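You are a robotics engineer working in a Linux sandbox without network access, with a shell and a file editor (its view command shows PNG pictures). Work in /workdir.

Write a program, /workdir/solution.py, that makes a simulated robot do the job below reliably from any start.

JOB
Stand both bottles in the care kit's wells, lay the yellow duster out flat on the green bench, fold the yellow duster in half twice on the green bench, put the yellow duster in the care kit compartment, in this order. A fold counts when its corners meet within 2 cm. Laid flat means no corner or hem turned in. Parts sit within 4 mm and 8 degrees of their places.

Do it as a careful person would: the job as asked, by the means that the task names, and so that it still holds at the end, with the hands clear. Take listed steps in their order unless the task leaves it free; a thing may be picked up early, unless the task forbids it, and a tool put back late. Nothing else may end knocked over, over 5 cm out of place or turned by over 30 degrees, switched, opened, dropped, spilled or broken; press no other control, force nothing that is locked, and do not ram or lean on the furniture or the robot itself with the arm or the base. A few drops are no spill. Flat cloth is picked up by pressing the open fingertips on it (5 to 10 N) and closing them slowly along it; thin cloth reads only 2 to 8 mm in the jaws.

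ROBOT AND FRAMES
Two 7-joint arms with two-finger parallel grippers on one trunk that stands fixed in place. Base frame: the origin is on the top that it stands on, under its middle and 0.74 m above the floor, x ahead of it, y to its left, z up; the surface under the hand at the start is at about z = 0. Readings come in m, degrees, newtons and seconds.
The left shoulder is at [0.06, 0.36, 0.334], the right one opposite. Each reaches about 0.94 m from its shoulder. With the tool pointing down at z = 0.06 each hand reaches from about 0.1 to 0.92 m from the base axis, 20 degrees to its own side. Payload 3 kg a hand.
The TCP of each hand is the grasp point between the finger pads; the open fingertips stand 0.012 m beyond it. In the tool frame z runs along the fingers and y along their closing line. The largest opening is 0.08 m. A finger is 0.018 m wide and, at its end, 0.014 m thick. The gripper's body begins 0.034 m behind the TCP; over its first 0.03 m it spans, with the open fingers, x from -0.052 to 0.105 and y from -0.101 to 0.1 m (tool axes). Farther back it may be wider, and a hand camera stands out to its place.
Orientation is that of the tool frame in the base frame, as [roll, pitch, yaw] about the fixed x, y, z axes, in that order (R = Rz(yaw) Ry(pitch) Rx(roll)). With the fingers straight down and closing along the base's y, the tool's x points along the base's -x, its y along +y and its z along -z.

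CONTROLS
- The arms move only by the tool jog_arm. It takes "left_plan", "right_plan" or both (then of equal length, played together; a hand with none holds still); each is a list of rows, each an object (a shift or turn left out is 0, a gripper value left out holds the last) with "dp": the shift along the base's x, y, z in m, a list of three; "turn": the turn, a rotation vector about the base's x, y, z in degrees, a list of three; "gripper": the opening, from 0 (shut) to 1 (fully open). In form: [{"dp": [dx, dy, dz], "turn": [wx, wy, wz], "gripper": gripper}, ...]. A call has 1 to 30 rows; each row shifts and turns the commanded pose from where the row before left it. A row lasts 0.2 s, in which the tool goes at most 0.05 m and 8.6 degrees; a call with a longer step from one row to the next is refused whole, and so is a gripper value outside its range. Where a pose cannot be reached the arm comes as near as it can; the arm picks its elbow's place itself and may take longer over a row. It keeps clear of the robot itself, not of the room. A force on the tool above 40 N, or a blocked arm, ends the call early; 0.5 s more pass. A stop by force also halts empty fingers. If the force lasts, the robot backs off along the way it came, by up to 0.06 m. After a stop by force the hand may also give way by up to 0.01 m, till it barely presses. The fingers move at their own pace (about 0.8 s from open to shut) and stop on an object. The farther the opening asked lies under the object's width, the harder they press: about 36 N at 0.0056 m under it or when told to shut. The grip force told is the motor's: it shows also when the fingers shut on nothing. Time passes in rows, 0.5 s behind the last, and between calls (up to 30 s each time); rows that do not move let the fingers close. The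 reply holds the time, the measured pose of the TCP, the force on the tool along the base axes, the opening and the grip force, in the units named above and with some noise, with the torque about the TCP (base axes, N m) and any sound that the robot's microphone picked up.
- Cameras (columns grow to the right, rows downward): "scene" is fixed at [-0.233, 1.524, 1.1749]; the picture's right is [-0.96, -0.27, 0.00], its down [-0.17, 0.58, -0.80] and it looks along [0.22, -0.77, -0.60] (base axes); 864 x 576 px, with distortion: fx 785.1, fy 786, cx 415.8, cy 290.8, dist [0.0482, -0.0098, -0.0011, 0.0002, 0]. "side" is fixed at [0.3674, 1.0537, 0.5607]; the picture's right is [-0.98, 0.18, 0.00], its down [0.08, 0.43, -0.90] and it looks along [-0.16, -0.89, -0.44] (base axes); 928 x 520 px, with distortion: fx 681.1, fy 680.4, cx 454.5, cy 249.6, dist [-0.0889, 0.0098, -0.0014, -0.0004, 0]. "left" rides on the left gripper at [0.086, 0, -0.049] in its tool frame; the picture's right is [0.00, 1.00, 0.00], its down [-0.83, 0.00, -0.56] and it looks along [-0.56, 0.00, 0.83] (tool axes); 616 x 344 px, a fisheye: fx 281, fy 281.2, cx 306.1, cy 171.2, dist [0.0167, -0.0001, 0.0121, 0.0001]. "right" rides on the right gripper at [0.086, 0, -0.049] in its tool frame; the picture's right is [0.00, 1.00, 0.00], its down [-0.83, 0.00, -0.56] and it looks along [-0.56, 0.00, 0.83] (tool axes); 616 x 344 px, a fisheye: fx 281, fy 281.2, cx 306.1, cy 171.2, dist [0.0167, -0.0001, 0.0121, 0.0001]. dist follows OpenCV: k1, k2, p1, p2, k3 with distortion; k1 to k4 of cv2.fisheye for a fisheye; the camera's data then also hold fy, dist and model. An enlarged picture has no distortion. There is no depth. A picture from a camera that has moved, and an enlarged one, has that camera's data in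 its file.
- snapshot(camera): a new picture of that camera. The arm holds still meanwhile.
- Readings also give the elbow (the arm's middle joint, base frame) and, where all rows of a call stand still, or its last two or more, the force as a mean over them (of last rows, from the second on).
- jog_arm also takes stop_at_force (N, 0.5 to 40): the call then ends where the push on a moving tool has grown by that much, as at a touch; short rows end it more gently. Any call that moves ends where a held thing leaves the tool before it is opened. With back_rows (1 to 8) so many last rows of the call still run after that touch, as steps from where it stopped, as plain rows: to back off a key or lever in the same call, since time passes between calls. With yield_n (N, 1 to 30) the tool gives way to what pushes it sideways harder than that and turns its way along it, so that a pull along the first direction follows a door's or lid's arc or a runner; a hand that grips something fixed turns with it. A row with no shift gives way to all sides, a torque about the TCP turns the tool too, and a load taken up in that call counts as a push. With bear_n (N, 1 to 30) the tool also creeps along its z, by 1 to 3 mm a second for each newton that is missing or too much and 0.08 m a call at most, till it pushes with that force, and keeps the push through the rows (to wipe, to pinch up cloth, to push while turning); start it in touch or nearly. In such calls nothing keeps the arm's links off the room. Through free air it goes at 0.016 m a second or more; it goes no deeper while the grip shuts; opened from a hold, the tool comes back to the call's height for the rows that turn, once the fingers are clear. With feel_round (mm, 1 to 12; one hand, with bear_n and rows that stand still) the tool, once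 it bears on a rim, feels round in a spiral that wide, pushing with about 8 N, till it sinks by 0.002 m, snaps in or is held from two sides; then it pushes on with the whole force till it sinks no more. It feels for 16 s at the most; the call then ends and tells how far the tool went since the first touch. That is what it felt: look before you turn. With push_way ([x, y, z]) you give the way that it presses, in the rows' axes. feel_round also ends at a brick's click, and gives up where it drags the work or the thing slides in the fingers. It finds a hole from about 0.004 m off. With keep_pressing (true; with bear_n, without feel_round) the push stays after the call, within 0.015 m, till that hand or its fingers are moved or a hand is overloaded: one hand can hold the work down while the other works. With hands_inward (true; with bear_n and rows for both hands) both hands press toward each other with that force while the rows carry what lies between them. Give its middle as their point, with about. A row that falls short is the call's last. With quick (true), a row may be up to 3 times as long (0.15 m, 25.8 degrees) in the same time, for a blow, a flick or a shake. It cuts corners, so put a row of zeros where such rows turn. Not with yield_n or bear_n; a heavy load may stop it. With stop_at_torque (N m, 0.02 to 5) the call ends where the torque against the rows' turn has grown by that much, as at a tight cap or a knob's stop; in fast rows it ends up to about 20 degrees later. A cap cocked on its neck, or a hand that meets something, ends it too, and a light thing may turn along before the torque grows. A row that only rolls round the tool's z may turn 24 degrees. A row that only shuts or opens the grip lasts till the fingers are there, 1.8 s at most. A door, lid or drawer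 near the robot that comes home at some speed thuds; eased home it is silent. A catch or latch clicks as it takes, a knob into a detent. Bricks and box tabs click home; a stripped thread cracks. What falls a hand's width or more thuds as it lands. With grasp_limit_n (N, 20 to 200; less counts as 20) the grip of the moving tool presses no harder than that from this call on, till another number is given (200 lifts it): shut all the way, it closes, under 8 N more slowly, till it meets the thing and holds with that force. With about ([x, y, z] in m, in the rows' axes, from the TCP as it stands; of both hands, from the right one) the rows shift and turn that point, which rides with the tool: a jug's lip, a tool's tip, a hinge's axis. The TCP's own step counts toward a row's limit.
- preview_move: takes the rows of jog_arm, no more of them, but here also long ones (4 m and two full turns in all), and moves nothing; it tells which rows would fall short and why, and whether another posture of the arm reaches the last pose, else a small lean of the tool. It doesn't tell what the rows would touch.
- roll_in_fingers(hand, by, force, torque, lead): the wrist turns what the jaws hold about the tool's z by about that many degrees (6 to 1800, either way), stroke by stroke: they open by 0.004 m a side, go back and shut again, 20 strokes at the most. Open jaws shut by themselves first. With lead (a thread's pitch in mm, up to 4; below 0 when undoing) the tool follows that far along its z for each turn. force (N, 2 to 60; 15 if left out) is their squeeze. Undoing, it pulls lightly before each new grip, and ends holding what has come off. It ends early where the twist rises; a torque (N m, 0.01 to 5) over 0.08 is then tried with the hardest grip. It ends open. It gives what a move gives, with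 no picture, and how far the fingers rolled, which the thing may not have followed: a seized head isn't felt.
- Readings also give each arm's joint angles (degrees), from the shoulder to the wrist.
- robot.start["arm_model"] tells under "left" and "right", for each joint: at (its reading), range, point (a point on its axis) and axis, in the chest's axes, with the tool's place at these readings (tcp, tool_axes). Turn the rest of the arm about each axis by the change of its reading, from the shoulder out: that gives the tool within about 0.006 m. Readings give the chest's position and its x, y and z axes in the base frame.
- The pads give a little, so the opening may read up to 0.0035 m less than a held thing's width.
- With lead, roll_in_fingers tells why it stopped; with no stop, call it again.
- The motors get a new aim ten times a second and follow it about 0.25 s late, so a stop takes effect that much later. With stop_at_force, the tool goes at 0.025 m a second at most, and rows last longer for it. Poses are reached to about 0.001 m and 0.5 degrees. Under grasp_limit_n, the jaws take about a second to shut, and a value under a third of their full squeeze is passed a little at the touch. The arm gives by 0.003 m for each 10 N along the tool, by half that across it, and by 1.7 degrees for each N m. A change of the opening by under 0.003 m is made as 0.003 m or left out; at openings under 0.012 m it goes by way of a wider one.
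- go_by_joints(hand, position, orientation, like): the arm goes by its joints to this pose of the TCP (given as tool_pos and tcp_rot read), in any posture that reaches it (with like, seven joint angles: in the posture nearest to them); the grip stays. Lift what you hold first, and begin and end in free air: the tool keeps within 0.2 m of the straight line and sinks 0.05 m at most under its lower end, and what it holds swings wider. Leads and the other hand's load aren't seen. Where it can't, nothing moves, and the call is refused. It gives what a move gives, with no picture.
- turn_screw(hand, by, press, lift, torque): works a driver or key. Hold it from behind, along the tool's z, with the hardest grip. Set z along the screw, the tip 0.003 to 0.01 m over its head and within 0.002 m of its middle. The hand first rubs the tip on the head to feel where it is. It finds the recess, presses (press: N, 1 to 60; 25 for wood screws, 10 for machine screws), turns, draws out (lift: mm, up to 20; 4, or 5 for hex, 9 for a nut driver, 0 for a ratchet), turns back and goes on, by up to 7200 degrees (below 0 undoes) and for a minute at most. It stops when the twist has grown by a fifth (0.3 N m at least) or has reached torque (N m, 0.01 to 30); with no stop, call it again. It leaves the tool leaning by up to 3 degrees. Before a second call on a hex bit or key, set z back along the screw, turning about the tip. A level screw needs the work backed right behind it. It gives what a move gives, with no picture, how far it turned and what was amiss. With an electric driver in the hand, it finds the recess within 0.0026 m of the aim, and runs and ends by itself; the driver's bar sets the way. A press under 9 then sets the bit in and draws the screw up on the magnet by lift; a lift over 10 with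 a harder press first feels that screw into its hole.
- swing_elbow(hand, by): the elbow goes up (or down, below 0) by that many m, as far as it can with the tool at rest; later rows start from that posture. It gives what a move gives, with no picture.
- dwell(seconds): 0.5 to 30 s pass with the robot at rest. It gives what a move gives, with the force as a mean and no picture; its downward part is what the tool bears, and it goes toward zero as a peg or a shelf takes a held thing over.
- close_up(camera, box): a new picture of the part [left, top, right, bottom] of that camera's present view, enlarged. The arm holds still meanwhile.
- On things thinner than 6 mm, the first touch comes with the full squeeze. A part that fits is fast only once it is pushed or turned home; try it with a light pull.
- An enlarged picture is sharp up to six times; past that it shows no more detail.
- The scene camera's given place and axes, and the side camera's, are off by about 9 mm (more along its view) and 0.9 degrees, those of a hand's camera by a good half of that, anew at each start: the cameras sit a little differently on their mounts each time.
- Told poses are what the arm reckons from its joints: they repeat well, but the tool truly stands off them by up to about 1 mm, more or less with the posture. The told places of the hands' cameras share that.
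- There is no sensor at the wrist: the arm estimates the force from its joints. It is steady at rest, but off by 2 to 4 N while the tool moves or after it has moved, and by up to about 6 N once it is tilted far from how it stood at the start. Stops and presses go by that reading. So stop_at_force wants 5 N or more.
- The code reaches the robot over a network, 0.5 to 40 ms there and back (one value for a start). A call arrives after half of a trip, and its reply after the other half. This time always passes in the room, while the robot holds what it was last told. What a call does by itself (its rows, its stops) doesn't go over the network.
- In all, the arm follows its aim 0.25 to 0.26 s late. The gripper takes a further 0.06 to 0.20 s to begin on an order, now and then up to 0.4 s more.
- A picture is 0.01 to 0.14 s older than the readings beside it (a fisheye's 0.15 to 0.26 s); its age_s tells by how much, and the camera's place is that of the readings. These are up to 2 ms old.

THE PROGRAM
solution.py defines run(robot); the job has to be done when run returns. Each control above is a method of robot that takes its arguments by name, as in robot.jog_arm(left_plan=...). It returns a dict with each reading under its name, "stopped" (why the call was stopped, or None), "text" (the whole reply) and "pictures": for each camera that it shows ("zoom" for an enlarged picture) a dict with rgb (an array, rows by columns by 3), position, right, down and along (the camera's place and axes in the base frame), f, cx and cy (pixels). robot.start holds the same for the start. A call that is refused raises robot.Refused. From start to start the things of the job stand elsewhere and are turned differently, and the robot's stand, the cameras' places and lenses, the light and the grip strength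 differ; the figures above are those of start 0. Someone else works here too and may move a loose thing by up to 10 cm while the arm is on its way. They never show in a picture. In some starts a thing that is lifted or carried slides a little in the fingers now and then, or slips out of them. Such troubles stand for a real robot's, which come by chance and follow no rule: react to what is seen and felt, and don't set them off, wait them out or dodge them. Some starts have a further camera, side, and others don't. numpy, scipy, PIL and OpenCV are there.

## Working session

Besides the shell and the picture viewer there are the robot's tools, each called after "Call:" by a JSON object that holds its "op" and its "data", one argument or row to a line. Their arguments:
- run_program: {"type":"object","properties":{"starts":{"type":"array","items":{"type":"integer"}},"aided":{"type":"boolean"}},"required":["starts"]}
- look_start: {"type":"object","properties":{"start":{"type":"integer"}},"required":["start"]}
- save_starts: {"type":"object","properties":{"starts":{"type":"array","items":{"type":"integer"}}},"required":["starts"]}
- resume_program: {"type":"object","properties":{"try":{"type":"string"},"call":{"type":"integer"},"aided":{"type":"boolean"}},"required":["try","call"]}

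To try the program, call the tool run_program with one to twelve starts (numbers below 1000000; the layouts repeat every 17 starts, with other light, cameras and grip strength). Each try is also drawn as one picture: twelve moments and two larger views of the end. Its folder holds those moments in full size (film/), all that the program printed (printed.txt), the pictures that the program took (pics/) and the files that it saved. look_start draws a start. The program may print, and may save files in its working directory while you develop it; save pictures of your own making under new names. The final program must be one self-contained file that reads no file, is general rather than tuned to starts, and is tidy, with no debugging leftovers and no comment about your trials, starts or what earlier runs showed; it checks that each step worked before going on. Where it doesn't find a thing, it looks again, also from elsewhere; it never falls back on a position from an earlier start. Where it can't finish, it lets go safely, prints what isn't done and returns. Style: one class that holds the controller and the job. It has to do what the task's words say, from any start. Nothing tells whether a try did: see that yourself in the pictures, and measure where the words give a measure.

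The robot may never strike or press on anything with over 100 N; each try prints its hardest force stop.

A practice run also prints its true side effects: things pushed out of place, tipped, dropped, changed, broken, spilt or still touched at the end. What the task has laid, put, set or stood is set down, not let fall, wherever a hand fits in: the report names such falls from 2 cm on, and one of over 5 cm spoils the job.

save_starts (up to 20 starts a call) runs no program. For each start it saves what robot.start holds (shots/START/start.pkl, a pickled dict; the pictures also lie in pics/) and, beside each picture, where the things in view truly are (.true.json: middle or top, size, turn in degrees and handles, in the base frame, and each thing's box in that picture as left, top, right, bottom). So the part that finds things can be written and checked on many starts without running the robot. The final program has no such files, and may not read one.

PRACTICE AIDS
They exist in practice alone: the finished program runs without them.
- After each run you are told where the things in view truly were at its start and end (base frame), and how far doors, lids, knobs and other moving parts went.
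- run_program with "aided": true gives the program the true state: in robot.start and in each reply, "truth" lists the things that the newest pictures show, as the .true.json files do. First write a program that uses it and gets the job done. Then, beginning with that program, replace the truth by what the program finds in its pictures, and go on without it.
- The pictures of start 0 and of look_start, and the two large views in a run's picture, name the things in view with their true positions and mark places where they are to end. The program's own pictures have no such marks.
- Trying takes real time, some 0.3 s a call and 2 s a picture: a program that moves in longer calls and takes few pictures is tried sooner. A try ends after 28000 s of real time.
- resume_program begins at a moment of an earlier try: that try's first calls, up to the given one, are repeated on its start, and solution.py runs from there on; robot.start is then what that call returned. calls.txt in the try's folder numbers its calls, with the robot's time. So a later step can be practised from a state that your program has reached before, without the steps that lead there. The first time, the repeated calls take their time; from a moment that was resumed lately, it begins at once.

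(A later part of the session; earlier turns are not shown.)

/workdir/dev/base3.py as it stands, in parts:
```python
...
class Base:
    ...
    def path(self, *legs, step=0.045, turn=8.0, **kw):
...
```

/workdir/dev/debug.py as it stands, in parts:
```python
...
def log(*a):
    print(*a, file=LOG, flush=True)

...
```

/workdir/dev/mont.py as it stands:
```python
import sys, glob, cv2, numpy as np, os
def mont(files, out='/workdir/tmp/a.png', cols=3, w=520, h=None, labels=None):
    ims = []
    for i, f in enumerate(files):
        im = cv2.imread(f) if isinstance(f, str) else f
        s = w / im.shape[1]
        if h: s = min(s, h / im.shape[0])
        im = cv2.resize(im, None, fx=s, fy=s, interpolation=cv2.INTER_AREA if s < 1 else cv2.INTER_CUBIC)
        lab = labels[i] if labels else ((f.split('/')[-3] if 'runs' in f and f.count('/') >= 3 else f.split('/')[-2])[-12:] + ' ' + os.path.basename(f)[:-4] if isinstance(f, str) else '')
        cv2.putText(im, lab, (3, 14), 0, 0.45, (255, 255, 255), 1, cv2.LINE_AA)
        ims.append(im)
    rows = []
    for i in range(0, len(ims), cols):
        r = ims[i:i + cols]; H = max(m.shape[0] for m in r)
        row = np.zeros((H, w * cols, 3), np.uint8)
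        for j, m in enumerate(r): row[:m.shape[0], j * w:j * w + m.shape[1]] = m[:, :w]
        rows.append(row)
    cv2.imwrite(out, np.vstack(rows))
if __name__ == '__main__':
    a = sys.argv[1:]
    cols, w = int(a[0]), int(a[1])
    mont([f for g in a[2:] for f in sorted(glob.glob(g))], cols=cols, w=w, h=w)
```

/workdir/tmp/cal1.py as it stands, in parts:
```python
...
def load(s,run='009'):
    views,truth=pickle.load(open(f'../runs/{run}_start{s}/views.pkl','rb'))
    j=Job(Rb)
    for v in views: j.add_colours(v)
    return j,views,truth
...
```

```bash
cd /workdir; ls shots | head -30; ls shots/0 shots/0/pics 2>/dev/null; python3 - <<'E'
import json,glob
f=sorted(glob.glob('shots/*/pics/*scene.true.json'))
print(f[:3])
d=json.load(open(f[0]))
for t in (d if isinstance(d,list) else d.get('things',d)):
    print(json.dumps(t)[:900])
E
ls runs/017_start*/ | head -60; nproc; free -g
```

```text
0
1
10
11
12
13
14
15
16
17
18
19
2
3
4
5
6
7
8
9
shots/0:
pics
start.pkl

shots/0/pics:
000_left.json
000_left.png
000_left.true.json
000_right.json
000_right.png
000_right.true.json
000_scene.json
000_scene.png
000_scene.true.json
000_side.json
000_side.png
000_side.true.json
['shots/0/pics/000_scene.true.json', 'shots/1/pics/000_scene.true.json', 'shots/10/pics/000_scene.true.json']
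{"name": "wooden care kit", "centre": [0.361, -0.444, 0.015], "size": [0.27, 0.21, 0.03], "yaw": 8.0, "tilt": 0, "foot_top_z": [0.0, 0.03], "box": [351, 173, 401, 220]}
{"name": "white polish bottle", "centre": [0.601, -0.467, 0.057], "size": [0.04, 0.04, 0.113], "yaw": -153.0, "tilt": 0, "foot_top_z": [0.0, 0.113], "box": [323, 152, 338, 190]}
{"name": "yellow oil bottle", "centre": [0.651, -0.308, 0.049], "size": [0.03, 0.03, 0.098], "yaw": -116.0, "tilt": 0, "foot_top_z": [0.0, 0.098], "box": [288, 179, 301, 212]}
{"name": "yellow duster", "centre": [0.328, 0.271, 0.024], "corners": [[0.257, 0.263, 0.016], [0.348, 0.193, 0.023], [0.395, 0.231, 0.014], [0.287, 0.371, 0.001]], "top_z": 0.067, "own_corners": [[0.287, 0.256, 0.001], [0.364, 0.195, 0.001], [0.307, 0.247, 0.004], [0.271, 0.355, 0.001]], "lies_open": 0.15, "box": [303, 318, 358, 388]}
{"name": "green bench", "top": [0.338, -0.09, 0.0], "size": [1.18, 0.785], "yaw": 90.0}
{"name": "care kit compartment", "top": [0.33, -0.448, 0.005], "size": [0.196, 0.2], "yaw": 8.0}
{"name": "small enamel tin", "centre": [0.675, 0.3, 0.036], "size": [0.074, 0.074, 0.072], "yaw": -120.0, "tilt": 0, "foot_top_z": [0.0, 0.072], "box": [163, 302, 200, 345]}
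{"name": "hand brush", "centre": [0.67, -0.11, 0.039], "size": [0.284, 0.036, 0.078], "yaw": -86.0, "tilt": 0, "foot_top_z": [0.0, 0.078], "handles": [[0.664, -0.025, 0.063]], "box": [235, 200, 282, 252]}
{"name": "wood stain tin", "centre": [0.66, 0.41, 0.059], "size": [0.108, 0.108, 0.118], "yaw": -80.0, "tilt": 0, "foot_top_z": [0.0, 0.118], "box": [128, 310, 190, 383]}
runs/017_start0/:
calls.txt
film
film.png
log.txt
n01.jpg
n01.pkl
n02.jpg
n02.pkl
n03.jpg
n03.pkl
n04.jpg
n04.pkl
n05.jpg
n05.pkl
n06.jpg
n06.pkl
n07.jpg
n07.pkl
n08.jpg
n08.pkl
n09.jpg
n09.pkl
n10.jpg
n10.pkl
n11.jpg
n11.pkl
n12.jpg
n12.pkl
n13.jpg
n13.pkl
n14.jpg
n14.pkl
n15.jpg
n15.pkl
n16.jpg
n16.pkl
n17.jpg
n17.pkl
n18.jpg
n18.pkl
n19.jpg
n19.pkl
n20.jpg
n20.pkl
pics
printed.txt
solution.py

runs/017_start1/:
calls.txt
film
film.png
log.txt
n01.jpg
n01.pkl
n02.jpg
n02.pkl
pics
printed.txt
2
               total        used        free      shared  buff/cache   available
Mem:               3           0           3           0           0           3
Swap:              0           0           0
```

```bash
cd /workdir; cat dev/seq.py; for s in runs/017_start*; do echo $s $(ls $s/n*.jpg | wc -l); done; python3 - <<'E'
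import sys,glob
sys.path.insert(0,'dev')
from mont import mont
fs=[]
for s in (0,2,3,4):
    f=sorted(glob.glob(f'runs/017_start{s}/n*.jpg'))[:16]
    fs+=f+[f[-1]]*((-len(f))%8)
mont(fs,cols=8,w=245,labels=['']*len(fs))
E
```

```text
import sys,re,glob
for f in sorted(glob.glob(sys.argv[1]+'/log.txt'),key=lambda f:int(re.search(r'start(\d+)',f)[1])):
    out=[]
    for l in open(f):
        w=l.split()
        if l.startswith('RES note'): out.append(f"{w[3][:4]}:{w[6] if w[6]!='call' else w[5]}")
        elif l.startswith('RES trouble'): 
            t='!'+' '.join(w[2:])[:40]
            if not out or out[-1]!=t: out.append(t)
        elif 'left the tool' in l: out.append('SLIP')
    print(f.split('/')[1][4:],' '.join(out)[:int(sys.argv[2]) if len(sys.argv)>2 else 420])
runs/017_start0 20
runs/017_start1 2
runs/017_start10 19
runs/017_start11 16
runs/017_start12 17
runs/017_start15 16
runs/017_start16 18
runs/017_start3 19
runs/017_start4 30
runs/017_start5 16
runs/017_start6 17
runs/017_start8 20Traceback (most recent call last):
  File "<stdin>", line 7, in <module>
IndexError: list index out of range
```

View /workdir/tmp/a.png

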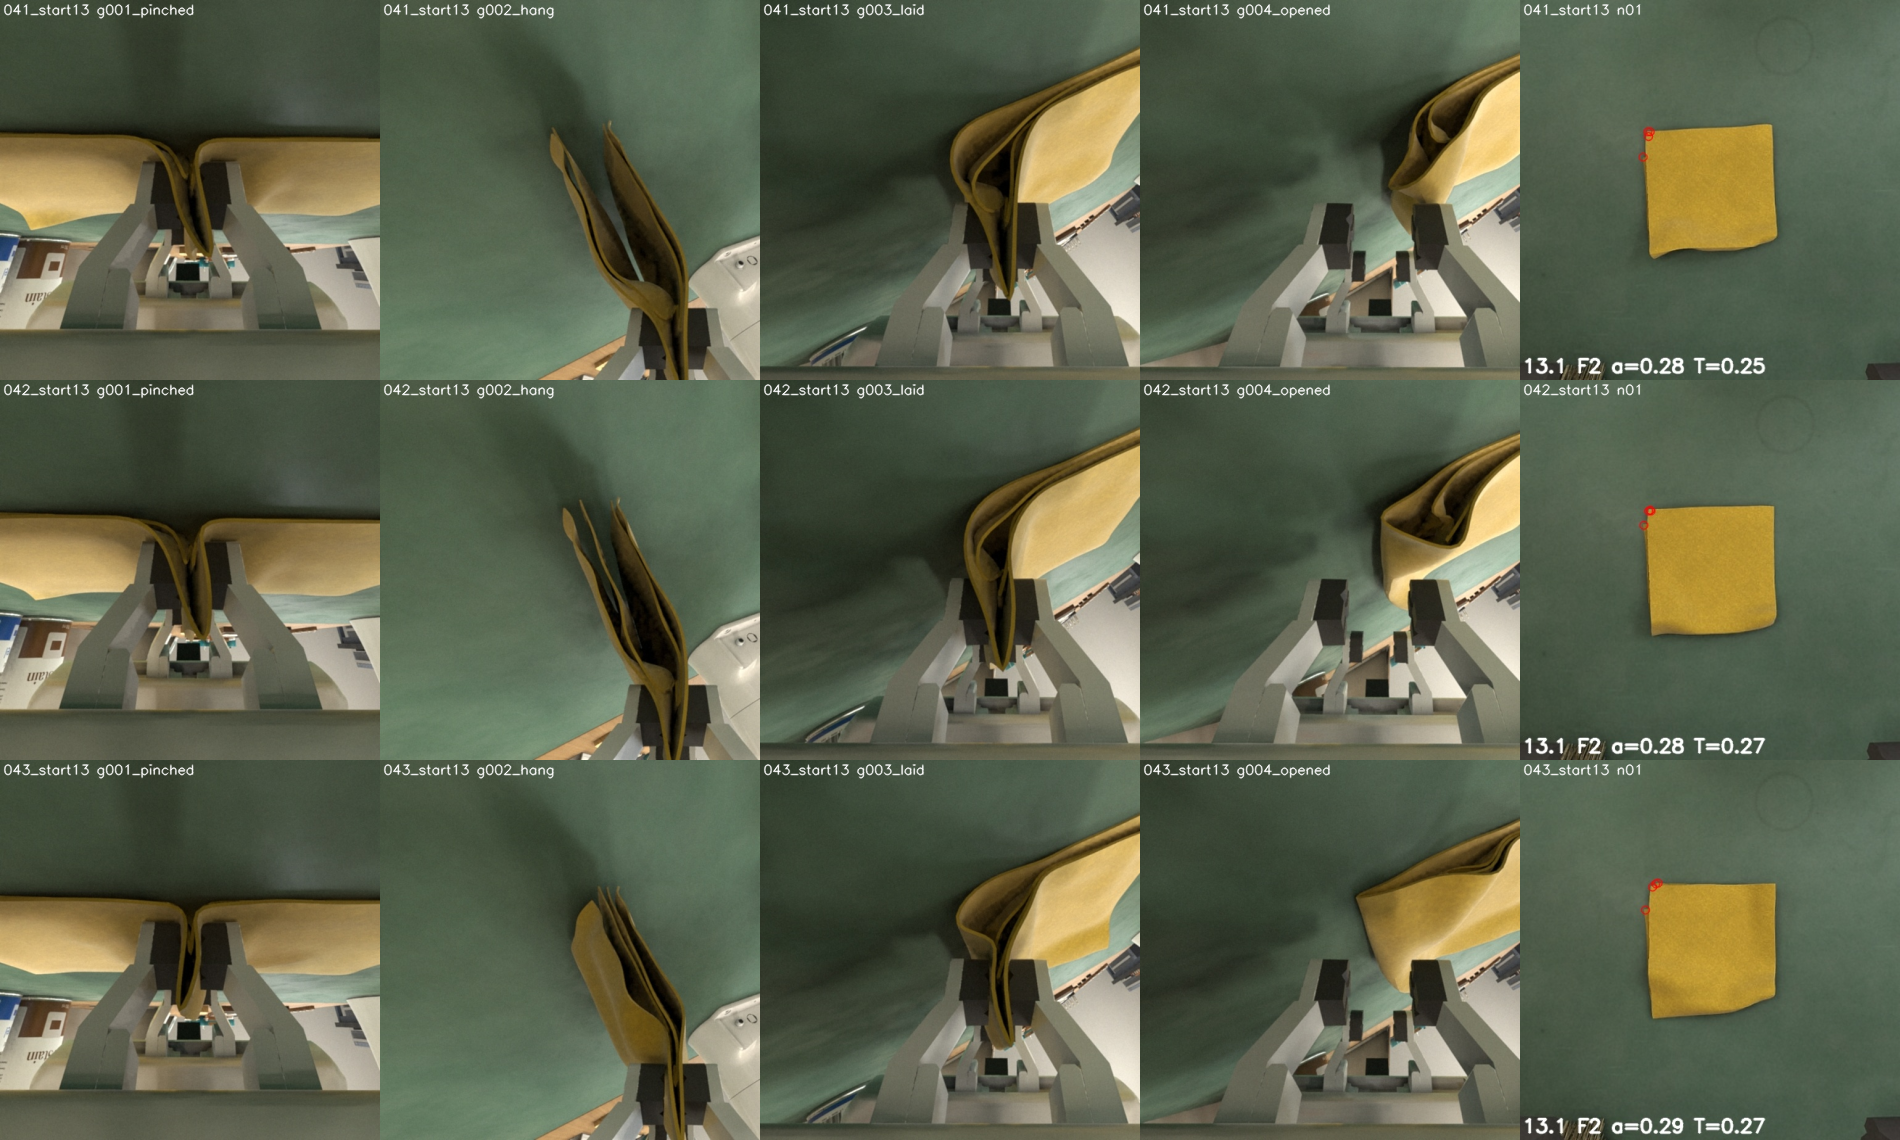

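```bash
cd /workdir; python3 - <<'E'
import sys,glob
sys.path.insert(0,'dev')
from mont import mont
fs=[]
for s in (0,3,5,6,8,10):
    f=sorted(glob.glob(f'runs/017_start{s}/n*.jpg'))[:9]
    fs+=f
mont(fs,cols=9,w=220,labels=['']*len(fs))
E
```

```text
(no output)
```

View /workdir/tmp/a.png

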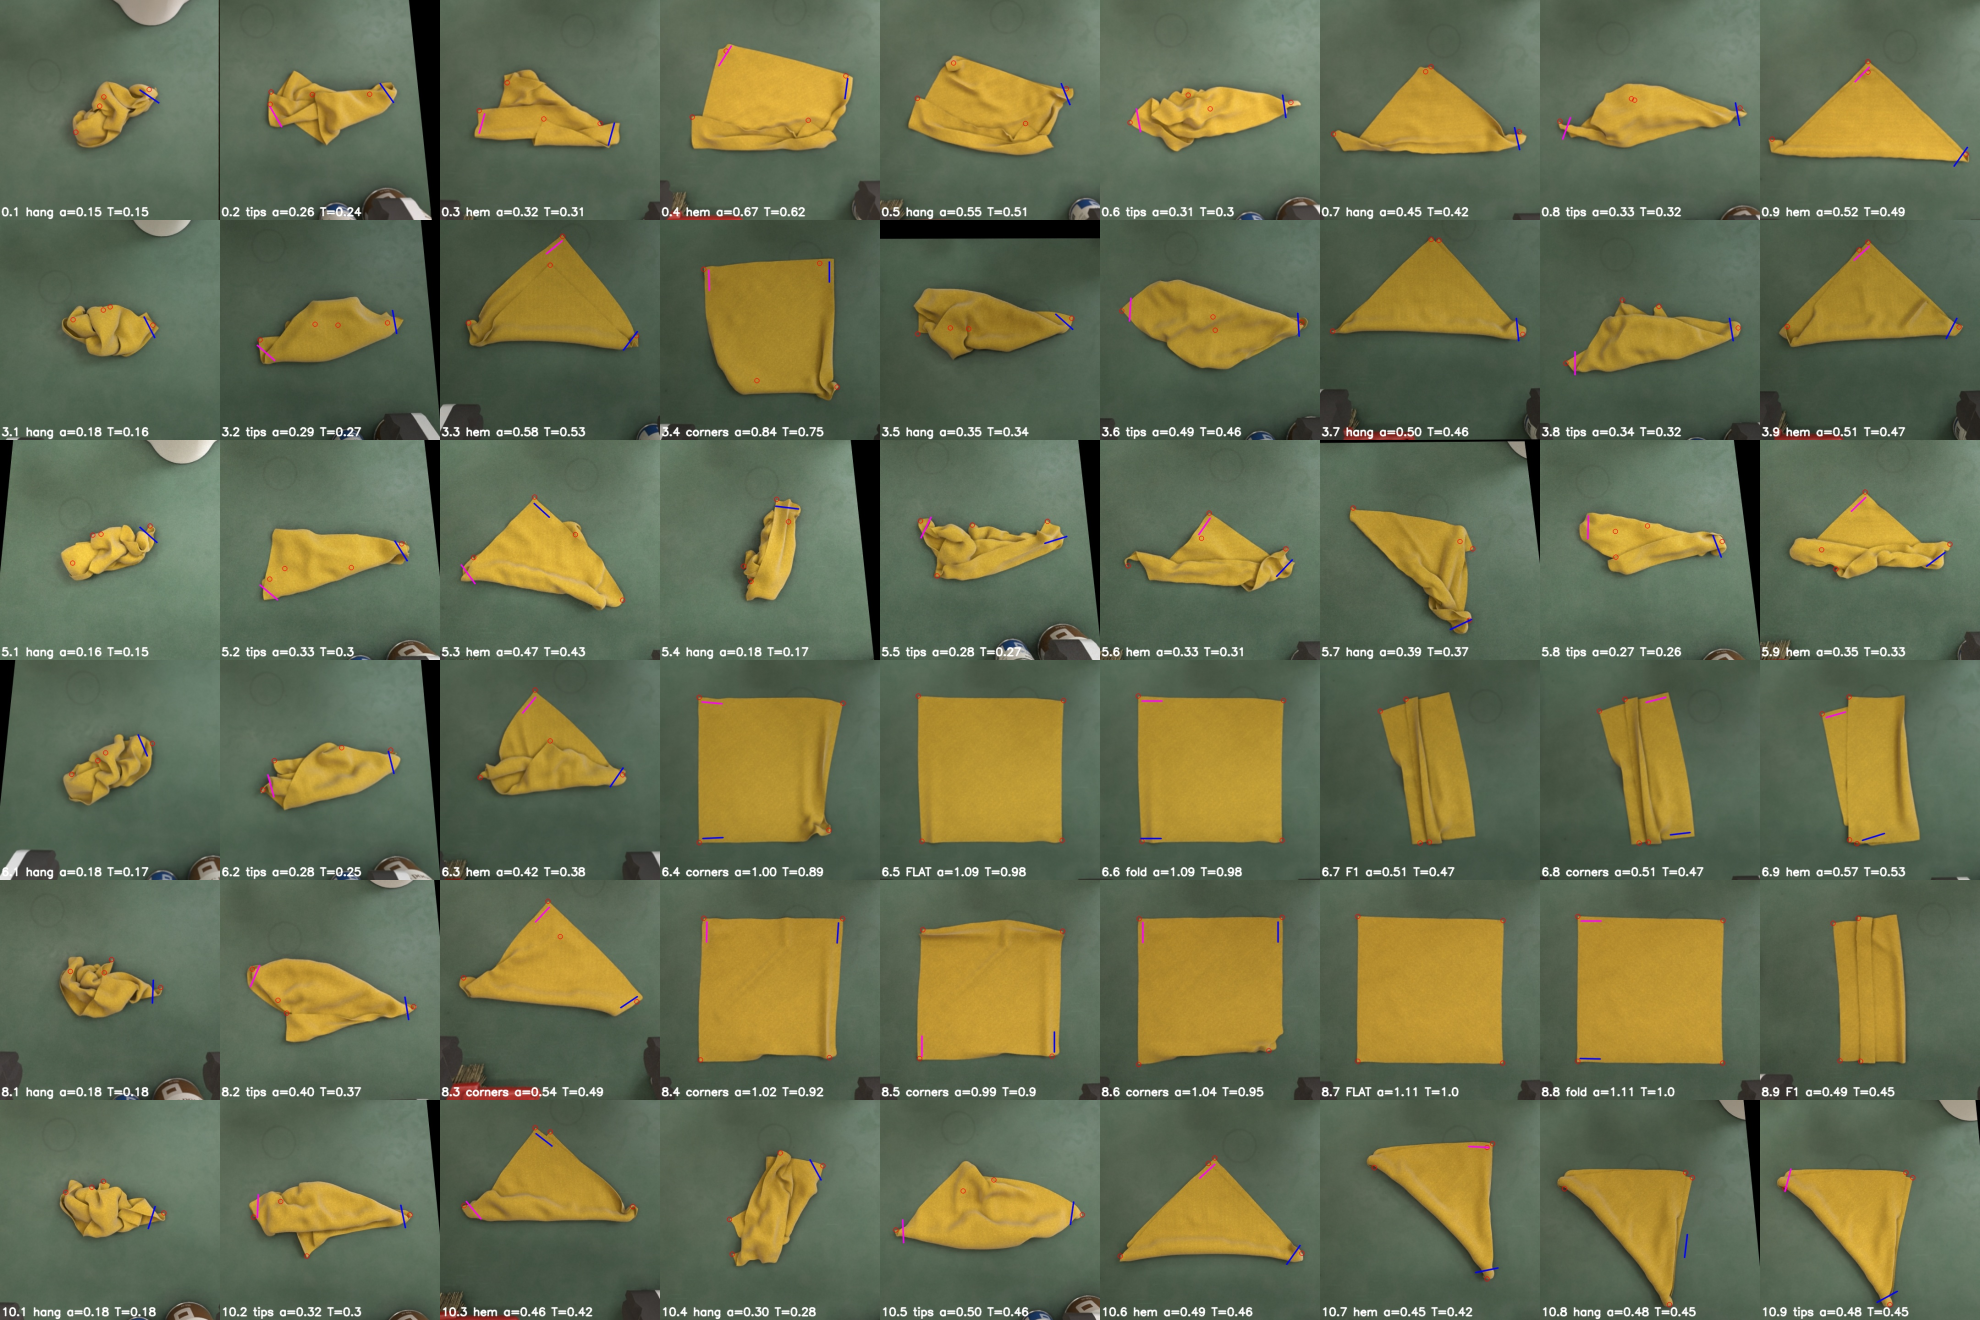

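```bash
cd /workdir; python3 - <<'E'
import re
for s,n in ((3,4),(5,3),(10,3),(10,7)):
    L=open(f'runs/017_start{s}/log.txt').read().split('\n')
    a=[i for i,l in enumerate(L) if l.startswith(f'RES note {n} ')][0]; b=[i for i,l in enumerate(L) if l.startswith(f'RES note {n+1} ')][0]
    print('=====',s,n)
    for l in L[a:b]:
        if 'changed by as much' in l or 'option' in l or 'flat?' in l or 'touch' in l: continue
        if 'jog_arm' in l and ('o=0.04' in l or 'o=0.05' in l or 'o=0.07' in l or 'o=0.08' in l) and '!!' not in l: continue
        l=re.sub(r'\s+',' ',l).replace('jog_arm','').replace('array','')
        print(l[:210])
E
grep -h "RES stretch" runs/017_start*/log.txt | awk '{print $3,$4}' | tr '\n' ';' | cut -c1-1800; echo; grep -c "left the tool" runs/017_start*/log.txt
```

```text
===== 3 4
RES note 4 corners 3.6 0.84 0.75 call 81 rt 490
 #87  rt=520 t=166.9 | l2 [0.2691, 0.1782, 0.0171] F=[-0.5, 0.0, 7.9] o=0.0035 g=3.4 | r2 [0.2866, -0.0836, 0.0142] F=[-0.7, -1.2, -0.3] o=0.0028 g=7.4
 !! stopped in row 1 (left hand): the force on the tool passed its limit at 40 N (the readings are from after the stop); the commanded pose is now the measured one [] q=[36.3, 14.3, 3.7, 162.3, -45.2, 22.9, -4.
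 #88  rt=525 t=167.8 | l2 [0.2691, 0.1781, 0.0168] F=[-3.0, -1.6, 18.0] o=0.0038 g=3.9 | r2 [0.2875, -0.0835, 0.0141] F=[-0.4, -0.5, -0.3] o=0.0028 g=7.4
RES pinch 0 {'right': (0.0028, 7.4, ([ 0.287, -0.084, 92.027, 0. , 0.044])), 'left': (0.0038, 3.9, ([ 0.269, 0.179, -89.698, 20. , 0.044]))}
 #89  rt=545 t=172.1 | l19 [0.5219, -0.1501, 0.3291] F=[-0.8, 0.4, -0.4] o=0.0035 g=3.0 | r19 [0.2582, -0.1496, 0.3293] F=[-1.7, -1.2, -1.8] o=0.0028 g=7.5
 #90 swing_elbow rt=549 t=173.1
elbow right ([-0.088, -0.4031, 0.622], [28.1, -41.2, 22.6, 152.7, 2.1, 79.4, 44.8]) -> [-0.069, -0.4211, 0.628] [34.8, -39.7, 16.6, 152.6, -1.4, 79.5, 48.6]
 #91  rt=557 t=174.7 | l9 [0.539, -0.1501, 0.33] F=[-0.3, 0.1, -0.6] o=0.0 g=21.9 | r9 [0.241, -0.1493, 0.3298] F=[-0.4, -2.2, -1.6] o=0.0028 g=7.4
 !! stopped in row 7 (left hand): the held thing left the tool; the commanded pose is now the measured one [] q=[33.6, 28.9, 17.2, 79.6, -8.2, 72.8, -132.5] [36.2, -42.1, 17.7, 153.9, 0.1, 80.7, 49.6]
RES stretch 0.263 0.294 [-0.3, 0.1, -0.6] [-0.4, -2.2, -1.6]
 #92  rt=572 t=178.4 | l15 [0.5364, 0.1497, 0.0313] F=[0.2, -0.6, -0.5] o=0.0 g=20.6 | r15 [0.2433, 0.149, 0.0317] F=[-0.1, -1.9, -1.0] o=0.0028 g=7.4
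 #93  rt=578 t=180.7 | l9 [0.5373, 0.1705, 0.0167] F=[0.2, 0.6, -1.3] o=0.0 g=21.1 | r9 [0.2425, 0.1697, 0.0172] F=[-0.7, -1.7, -2.0] o=0.0028 g=7.1
 #94  rt=580 t=181.4 | l1 [0.5373, 0.1704, 0.0168] F=[0.0, 0.5, -1.1] o=0.0 g=21.1 | r1 [0.2426, 0.1695, 0.0173] F=[-0.7, -1.7, -2.1] o=0.0028 g=7.7
 #95  rt=584 t=182.7 | l4 [0.5375, 0.1704, 0.0127] F=[0.9, 0.3, 0.2] o=0.0 g=21.5
 #96  rt=589 t=184.0 | r4 [0.2428, 0.1698, 0.0136] F=[-1.4, -1.1, 2.8] o=0.0028 g=7.6
 #97  rt=591 t=184.8 | l1 [0.5375, 0.1704, 0.0127] F=[1.0, 0.3, 1.0] o=0.0 g=21.4 | r1 [0.2428, 0.1698, 0.0136] F=[-1.4, -1.0, 2.7] o=0.0028 g=7.3
 !! stopped in row 3 (left hand): the force on the tool passed its limit at 40 N (the readings are from after the stop); the commanded pose is now the measured one [] q=[10.9, 31.0, 7.7, 132.5, -13.6, 17.2, -15
 !! None ['right hand out of reach, approached as far as the arm can: row 8 (row 8: the arm would meet the other arm; short by 0.019 m and 0.0 degrees)'] q=[-60.3, 28.2, 87.7, 135.5, -46.6, 51.1, -78.2] [35.0, 
RES trouble a move fell short: out of reach
 #101 swing_elbow rt=605 t=192.5
elbow left ([0.2069, 0.451, 0.611], [-60.3, 28.2, 87.7, 135.5, -46.6, 51.1, -78.2]) -> [0.158, 0.358, 0.646] [-55.0, 7.7, 81.0, 137.9, -21.4, 40.3, -95.8]
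 #103 close_up rt=613 t=None
 truth [[0.264, -0.056, 0.001], [0.243, 0.209, 0.001], [0.266, -0.016, 0.001], [0.277, -0.127, 0.001]] open 0.34 top 0.046 sides [0.266 0.226 0.112 0.072]
===== 5 3
RES note 3 hem 2.3 0.471 0.43 call 88 rt 376
 #94  rt=411 t=140.7 | l2 [0.3209, 0.0397, 0.014] F=[1.3, -1.7, 5.1] o=0.0025 g=21.0 | r2 [0.4606, -0.1205, 0.0128] F=[-0.8, -1.0, 3.9] o=0.0032 g=21.1
RES pinch 0 {'left': (0.0025, 21.0, ([ 0.321, 0.04 , -41.51 , 0. , 0.044])), 'right': (0.0032, 21.1, ([ 0.46 , -0.121, -53.317, 0. , 0.05 ]))}
 #95  rt=428 t=144.2 | l15 [0.2921, 0.1699, 0.2956] F=[0.9, -2.8, -1.1] o=0.0025 g=20.6 | r15 [0.4889, 0.1019, 0.3055] F=[0.8, -0.4, 2.1] o=0.0031 g=20.9
 !! None ['left hand out of reach, approached as far as the arm can: row 10 (row 10: the arm would meet the other arm; short by 0.012 m and 2.0 degrees)'] q=[48.3, -36.0, -11.5, 155.8, -1.0, 71.7, 25.5] [0.7, 2
 #96  rt=441 t=146.1 | l7 [0.2917, 0.1698, 0.0246] F=[1.8, -2.7, 0.5] o=0.0025 g=20.0 | r7 [0.4893, 0.1013, 0.0248] F=[1.3, -2.2, 2.4] o=0.0031 g=20.9
 #99 close_up rt=455 t=None
 truth [[0.279, 0.159, 0.001], [0.458, 0.103, 0.006], [0.425, 0.087, 0.001], [0.328, 0.185, 0.001]] open 0.17 top 0.048 sides [0.188 0.037 0.138 0.055]
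===== 10 3
RES note 3 hem 2.1 0.456 0.42 call 60 rt 353
 #66  rt=382 t=114.9 | l2 [0.3104, 0.0769, 0.0149] F=[1.1, -1.9, 5.4] o=0.0024 g=38.1 | r2 [0.4648, -0.0749, 0.0152] F=[0.3, 1.0, 1.6] o=0.0038 g=38.0
RES pinch 0 {'left': (0.0024, 38.1, ([ 0.311, 0.077, -37.819, 0. , 0.044])), 'right': (0.0038, 38.0, ([ 0.465, -0.076, -49.578, 0. , 0.05 ]))}
 #67  rt=398 t=117.8 | l14 [0.2928, 0.1539, 0.2457] F=[1.2, -2.3, -0.9] o=0.0024 g=38.6 | r14 [0.4855, 0.0654, 0.2584] F=[1.6, -0.1, 0.3] o=0.0036 g=38.6
 !! None ['left hand out of reach, approached as far as the arm can: row 7 (row 7: the arm would meet the other arm; short by 0.011 m and 2.0 degrees)'] q=[60.5, -31.5, -21.8, 159.5, -7.6, 61.0, 26.2] [2.2, 19.
 #68  rt=411 t=119.5 | l6 [0.2933, 0.154, 0.0245] F=[0.7, 1.0, 0.0] o=0.0024 g=38.2 | r6 [0.4856, 0.0661, 0.0235] F=[0.3, 0.7, 0.3] o=0.0036 g=37.9
 #71 close_up rt=427 t=None
 truth [[0.269, 0.14, 0.001], [0.49, 0.035, 0.001], [0.414, 0.029, 0.001], [0.297, 0.233, 0.001]] open 0.28 top 0.039 sides [0.245 0.076 0.235 0.097]
===== 10 7
RES note 7 hem 0.7 0.447 0.42 call 116 rt 711
 #122  rt=736 t=225.2 | l2 [0.521, 0.188, 0.0128] F=[-1.7, 0.5, -1.0] o=0.0022 g=37.5 | r2 [0.2525, 0.1702, 0.0148] F=[0.0, 1.3, 8.7] o=0.0036 g=38.1
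RES pinch 0 {'right': (0.0036, 38.1, ([ 0.252, 0.169, -2.368, 0. , 0.044])), 'left': (0.0022, 37.5, ([ 0.521, 0.187, 12.162, 0. , 0.05 ]))}
 #123  rt=753 t=228.6 | l13 [0.5239, -0.1488, 0.3307] F=[-0.7, -0.2, -1.0] o=0.0022 g=38.5 | r13 [0.2552, -0.1502, 0.3295] F=[1.5, 2.2, 1.2] o=0.0036 g=38.2
 #124  rt=762 t=230.2 | l8 [0.53, -0.1496, 0.3304] F=[-3.0, 0.4, -1.5] o=0.0022 g=38.2 | r8 [0.2483, -0.1506, 0.3301] F=[4.6, 1.4, 1.6] o=0.0036 g=38.2
RES stretch 0.27 0.278 [-3.0, 0.4, -1.5] [4.6, 1.4, 1.6]
 #125  rt=781 t=233.8 | l15 [0.5293, 0.1499, 0.0316] F=[-1.6, -1.0, -0.3] o=0.0022 g=37.6 | r15 [0.2513, 0.1487, 0.0318] F=[1.3, 0.3, 0.5] o=0.0036 g=38.1
 #126  rt=792 t=236.1 | l9 [0.5302, 0.171, 0.017] F=[-1.3, -0.8, -0.2] o=0.0022 g=38.0 | r9 [0.2511, 0.1697, 0.0167] F=[2.4, 0.4, 1.4] o=0.0036 g=38.1
 #127  rt=795 t=236.9 | l1 [0.5299, 0.1709, 0.017] F=[-1.4, -1.1, -0.3] o=0.0022 g=38.0 | r1 [0.2507, 0.17, 0.0168] F=[2.6, 0.6, 1.2] o=0.0036 g=38.2
 #128  rt=800 t=238.2 | l4 [0.5296, 0.1706, 0.0122] F=[-2.4, -0.9, 2.1] o=0.0022 g=38.4
 #129  rt=806 t=239.7 | r4 [0.2515, 0.1708, 0.0161] F=[2.2, 1.7, 1.9] o=0.0036 g=37.4
 #130  rt=809 t=240.4 | l1 [0.5293, 0.1706, 0.0124] F=[-2.0, -0.7, 0.8] o=0.0022 g=37.7 | r1 [0.2509, 0.1702, 0.0157] F=[3.6, 2.2, 4.2] o=0.0036 g=37.7
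 #134 close_up rt=825 t=None
 truth [[0.246, 0.219, 0.003], [0.281, -0.045, 0.001], [0.257, 0.234, 0.001], [0.534, 0.184, 0.002]] open 0.45 top 0.027 sides [0.266 0.28 0.281 0.29 ]
0.248 0.283;0.283 0.295;0.319 0.411;0.374 0.416;0.28 0.289;0.366 0.403;0.267 0.282;0.362 0.411;0.381 0.416;0.403 0.416;0.383 0.416;0.218 0.236;0.318 0.414;0.37 0.416;0.262 0.275;0.27 0.278;0.334 0.416;0.238 0.289;0.288 0.384;0.355 0.413;0.374 0.416;0.293 0.312;0.269 0.282;0.276 0.277;0.294 0.3;0.281 0.28;0.27 0.277;0.29 0.293;0.295 0.299;0.284 0.288;0.299 0.304;0.288 0.353;0.242 0.338;0.237 0.279;0.244 0.34;0.238 0.269;0.25 0.252;0.234 0.274;0.238 0.261;0.241 0.264;0.262 0.275;0.289 0.293;0.271 0.277;0.253 0.252;0.257 0.255;0.261 0.254;0.262 0.305;0.259 0.304;0.278 0.286;0.28 0.293;0.283 0.339;0.241 0.261;0.368 0.416;0.363 0.416;0.268 0.284;0.285 0.292;0.289 0.293;0.296 0.301;0.296 0.3;0.298 0.3;0.294 0.311;0.216 0.227;0.289 0.351;0.263 0.276;0.263 0.294;0.369 0.416;0.349 0.416;0.31 0.406;0.256 0.352;0.286 0.347;0.315 0.411;0.259 0.288;0.263 0.305;0.26 0.311;0.262 0.286;0.28 0.293;0.221 0.229;0.251 0.259;0.303 0.356;0.284 0.38;0.197 0.215;0.285 0.328;0.207 0.235;0.28 0.301;0.338 0.416;0.289 0.33;0.271 0.306;0.267 0.352;0.247 0.305;0.295 0.302;0.301 0.306;0.296 0.3;0.279 0.304;0.246 0.248;0.266 0.281;0.27 0.301;0.27 0.314;0.267 0.288;0.339 0.416;0.269 0.288;0.289 0.288;0.295 0.3;0.295 0.298;0.297 0.303;0.297 0.311;0.289 0.332;0.209 0.24;0.248 0.271;0.312 0.408;

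runs/017_start0/log.txt:0
runs/017_start1/log.txt:1
runs/017_start10/log.txt:0
runs/017_start11/log.txt:0
runs/017_start12/log.txt:3
runs/017_start15/log.txt:0
runs/017_start16/log.txt:0
runs/017_start3/log.txt:1
runs/017_start4/log.txt:0
runs/017_start5/log.txt:2
runs/017_start6/log.txt:3
runs/017_start8/log.txt:0
```

```bash
cd /workdir; ls runs/019_start13/*.jpg; python3 - <<'E'
import sys,glob
sys.path.insert(0,'dev')
from mont import mont
fs=sorted(glob.glob('runs/019_start13/[gp]*.jpg'))[-7:]+sorted(glob.glob('runs/019_start13/n*.jpg'))[-3:]
mont(fs,cols=5,w=380,h=380)
import pickle,numpy as np
K=pickle.load(open('tmp/kits.pkl','rb'))
print(K if len(str(K))<3000 else str(K)[:3000])
E
grep -E "RES" runs/019_start13/log.txt | tail -12 | cut -c1-250
```

```text
runs/019_start13/g001_hanging.jpg
runs/019_start13/g002_touching.jpg
runs/019_start13/g003_laid.jpg
runs/019_start13/g004_opened.jpg
runs/019_start13/g005_hanging.jpg
runs/019_start13/g006_touching.jpg
runs/019_start13/g007_laid.jpg
runs/019_start13/g008_opened.jpg
runs/019_start13/g009_lifted.jpg
runs/019_start13/g010_over.jpg
runs/019_start13/n01.jpg
runs/019_start13/n02.jpg
runs/019_start13/n03.jpg
runs/019_start13/n04.jpg
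runs/019_start13/n05.jpg
runs/019_start13/n06.jpg
{0: (0.361, -0.444, 8.0), 1: (0.456, -0.476, 3.0), 2: (0.326, -0.388, 113.0), 3: (0.281, -0.355, -6.0), 4: (0.275, -0.436, 83.0), 5: (0.27, -0.375, -98.0), 6: (0.294, -0.37, 178.0), 7: (0.307, -0.325, -65.0), 8: (0.303, -0.425, 30.0), 9: (0.295, -0.39, -106.0), 10: (0.299, -0.427, -75.0), 11: (0.335, -0.44, 150.0), 12: (0.292, -0.364, -88.0), 13: (0.302, -0.543, -167.0), 14: (0.315, -0.371, 115.0), 15: (0.435, -0.181, -95.0), 16: (0.282, -0.379, 58.0)}
RES glance 5 hanging [[0.239, 0.012, 0.014], [0.233, 0.02, 0.016], [0.222, 0.013, 0.037], [0.239, 0.006, 0.032]] [0.0035] [array([0.238, 0.04 , 0.192])]
RES glance 6 touching [[0.265, 0.008, 0.001], [0.236, 0.026, 0.001], [0.242, 0.013, 0.005], [0.282, 0.006, 0.005]] [0.0035] [array([0.278, 0.04 , 0.142])]
RES glance 7 laid [[0.299, -0.006, 0.001], [0.299, -0.009, 0.002], [0.32, -0.014, 0.007], [0.349, -0.016, 0.001]] [0.0035] [array([0.451, 0.04 , 0.025])]
RES glance 8 opened [[0.302, -0.006, 0.001], [0.302, -0.009, 0.002], [0.323, -0.015, 0.008], [0.351, -0.017, 0.001]] [0.0564] [array([0.491, 0.04 , 0.028])]
RES RESULT F2  d01 d23 d12 d30 d02 d13 [ 3. 29. 23. 50. 24. 50.] [0.16  0.182] 0.89
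RES note 4 F2 0 0.289 0.26 call 39 rt 210
RES note 5 away 1.3 0.289 0.26 call 39 rt 210
RES pinch 0 {'right': (0.0071, 35.3, array([ 0.455,  0.039, 82.258,  0.   ,  0.056]))}
RES glance 9 lifted [[0.372, -0.162, 0.058], [0.363, -0.161, 0.061], [0.344, -0.164, 0.105], [0.386, -0.16, 0.074]] [0.0069] [array([ 0.408, -0.12 ,  0.207])]
RES glance 10 over [[0.214, -0.442, 0.035], [0.208, -0.445, 0.04], [0.213, -0.411, 0.087], [0.242, -0.449, 0.037]] [0.0064] [array([ 0.31 , -0.434,  0.156])]
RES RESULT PUT  d01 d23 d12 d30 d02 d13 [17. 41. 46. 38. 39. 27.] [0.16  0.182] 0.88
RES note 6 PUT 0 0.285 0.25 call 60 rt 343
```

View /workdir/tmp/a.png

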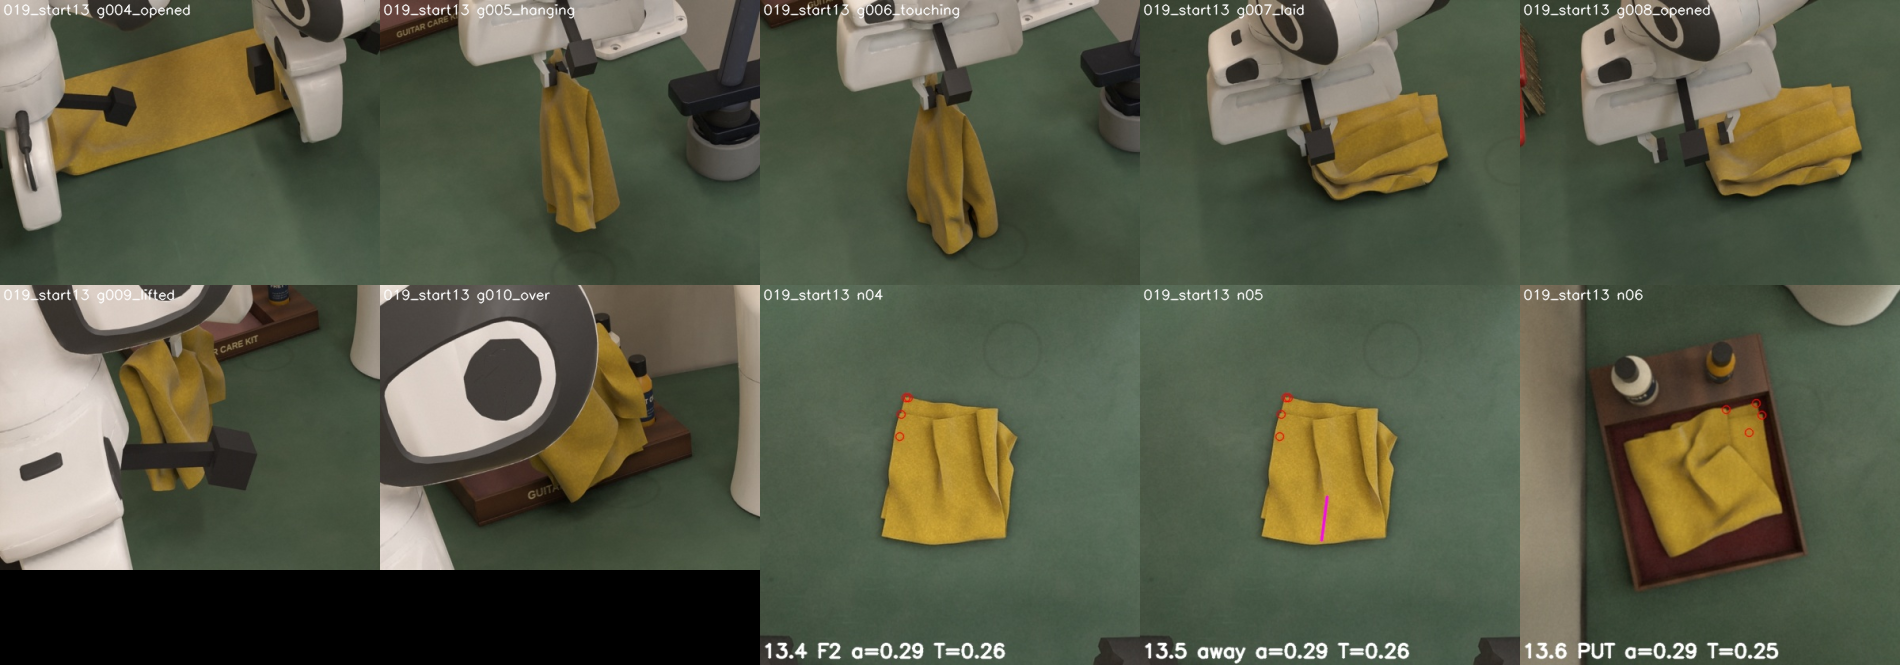

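```bash
cd /workdir; cat > tmp/lay.py <<'E'
import json,glob,numpy as np,cv2,pickle
def things(s):
    T={}
    for f in glob.glob(f'shots/{s}/pics/*.true.json'):
        d=json.load(open(f))
        for t in (d if isinstance(d,list) else d.get('things',d)): T[t['name']]=t
    return T
if __name__=='__main__':
    ims=[]
    for s in range(17):
        T=things(s); im=np.zeros((230,320,3),np.uint8)+30; S=250
        px=lambda p:(int((0.55-p[1])*S),int((0.8-p[0])*S))
        def box(c,size,yaw,col):
            a=np.radians(yaw);R=np.array([[np.cos(a),np.sin(a)],[-np.sin(a),np.cos(a)]])
            P=np.array(c[:2])+(np.array([[1,1],[-1,1],[-1,-1],[1,-1]])*np.array(size[:2])/2)@R
            cv2.fillPoly(im,[np.array([px(p) for p in P])],col)
        b=T['green bench'];box(b['top'],b['size'],b['yaw'],(70,110,70))
        for n,t in T.items():
            if n in('green bench','care kit compartment'):continue
            if 'duster' in n: cv2.circle(im,px(t['centre']),18,(0,200,230),-1);continue
            box(t['centre'],t['size'],t['yaw'],(40,70,130) if 'kit' in n else (255,255,255) if 'bottle' in n else (200,120,120))
        c=T['care kit compartment'];box(c['top'],c['size'],c['yaw'],(40,30,110))
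        for y in(0.36,-0.36): cv2.circle(im,px((0.06,y)),int(0.1*S),(200,200,200),-1)
        cv2.circle(im,px((0,0)),int(0.06*S),(200,200,200),-1)
        cv2.putText(im,f"{s} x<{b['top'][0]+b['size'][1]/2:.2f} y>{b['top'][1]-b['size'][0]/2:.2f}",(3,14),0,0.5,(255,255,255),1,cv2.LINE_AA);ims.append(im)
    ims.append(ims[0]*0)
    cv2.imwrite('tmp/a.png',np.vstack([np.hstack(ims[i:i+6]) for i in(0,6,12)]))
E
python3 tmp/lay.py; cat tmp/off.py | head -40; cat tmp/off3.py | head -60; cat dev/mkstate.py; tail -3 runs/042_start13/calls.txt
```

```text
import sys,os,pickle,glob,time,numpy as np,cv2
os.chdir('/workdir/tmp'); sys.path[:0]=['/workdir','/workdir/dev']
import solution; from solution import *
from fake import Fake
from mont import mont
def loadn(f):
    d=pickle.load(open(f,'rb')); sid=int(f.split('start')[1].split('/')[0])
    st=pickle.load(open(f'/workdir/shots/{sid if sid<20 else 0}/start.pkl','rb'))
    j=Job(Spy(Fake(st))); j.trailing=None
    j.kit,j.bottles,j.walls,j.room,j.camera_error,j.bench_colour=d['kit'],d['bottles'],d['walls'],d['room'].astype(np.float32),d['err'],d['bench']
    j.robot.truth['yellow duster']=d['truth']
    v=d['view']; j.add_colours(v); v['smooth'][v['hidden'],3]=0
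    m=j.cloth_mask(v,0.001); o=max(cv2.findContours(m,cv2.RETR_EXTERNAL,cv2.CHAIN_APPROX_NONE)[0],key=len); o=MAP_ORIGIN+0.001*o[:,0,::-1]
    j.duster=j.described(v,o)
    j.aim={h:j.resting(h) for h in HANDS}
    for h in HANDS:
        j.robot.r.s[h+'_tool_pos']=j.aim[h][:3].tolist(); j.robot.r.s[h+'_tcp_rot']=rotation_of(j.aim[h]).as_euler('xyz',degrees=True).tolist()
    j.raise_elbows=lambda:None; j.duster_place=j.duster['middle']
    return j,j.duster,d
from off import *
j,d,_=loadn('/workdir/runs/022_start13/n02.pkl')
j.V=dict(w=(0.044, 0.056, 0.056), bias=(0.001, 0.004), inset=(0.018, 0.019, 0.008), hands=(2, 2), lift=0.012)
print(j.fold(d,2))
# mkstate.py runs/013_start13/n09.pkl -> dev/state.py
import sys,pickle,zlib,base64,numpy as np
f=sys.argv[1]; d=pickle.load(open(f,'rb')); sid=int(f.split('start')[1].split('/')[0])
st=pickle.load(open(f'/workdir/shots/{sid}/start.pkl','rb'))
cams={h:{k:(v if k!='rgb' else v.shape) for k,v in st['pictures'][h].items()} for h in ('left','right')}
S=dict(kit=d['kit'],bottles=d['bottles'],walls=d['walls'],free=np.packbits(d['room']>0),err=d['err'],bench=d['bench'],aim=d['aim'],cams=cams,id=sid,truth=d['truth'])
b=base64.b64encode(zlib.compress(pickle.dumps(S))).decode()
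open('/workdir/dev/state.py','w').write(f'''
def resumed(robot):
    import zlib, base64
    S = pickle.loads(zlib.decompress(base64.b64decode("{b}")))
    spy = Spy(robot); spy.id = S['id']
    spy.start = dict(robot.start, pictures={{h: dict(c, rgb=np.zeros(c['rgb'], np.uint8)) for h, c in S['cams'].items()}})
    j = Job(spy)
    j.kit, j.bottles, j.walls, j.camera_error, j.bench_colour, j.aim = S['kit'], S['bottles'], S['walls'], S['err'], S['bench'], S['aim']
    j.free = np.unpackbits(S['free'])[:450 * 800].reshape(450, 800) > 0
    j.room = cv2.distanceTransform(j.free.astype(np.uint8), cv2.DIST_L2, 5) * MAP_CELL
    j.duster_place = np.mean(S['truth']['own_corners'], axis=0)[:2]
    return j
''')
print('call',d['call'],len(b))
223 386.6 s jog_arm
224 390.4 s jog_arm
225 390.4 s close_up
```

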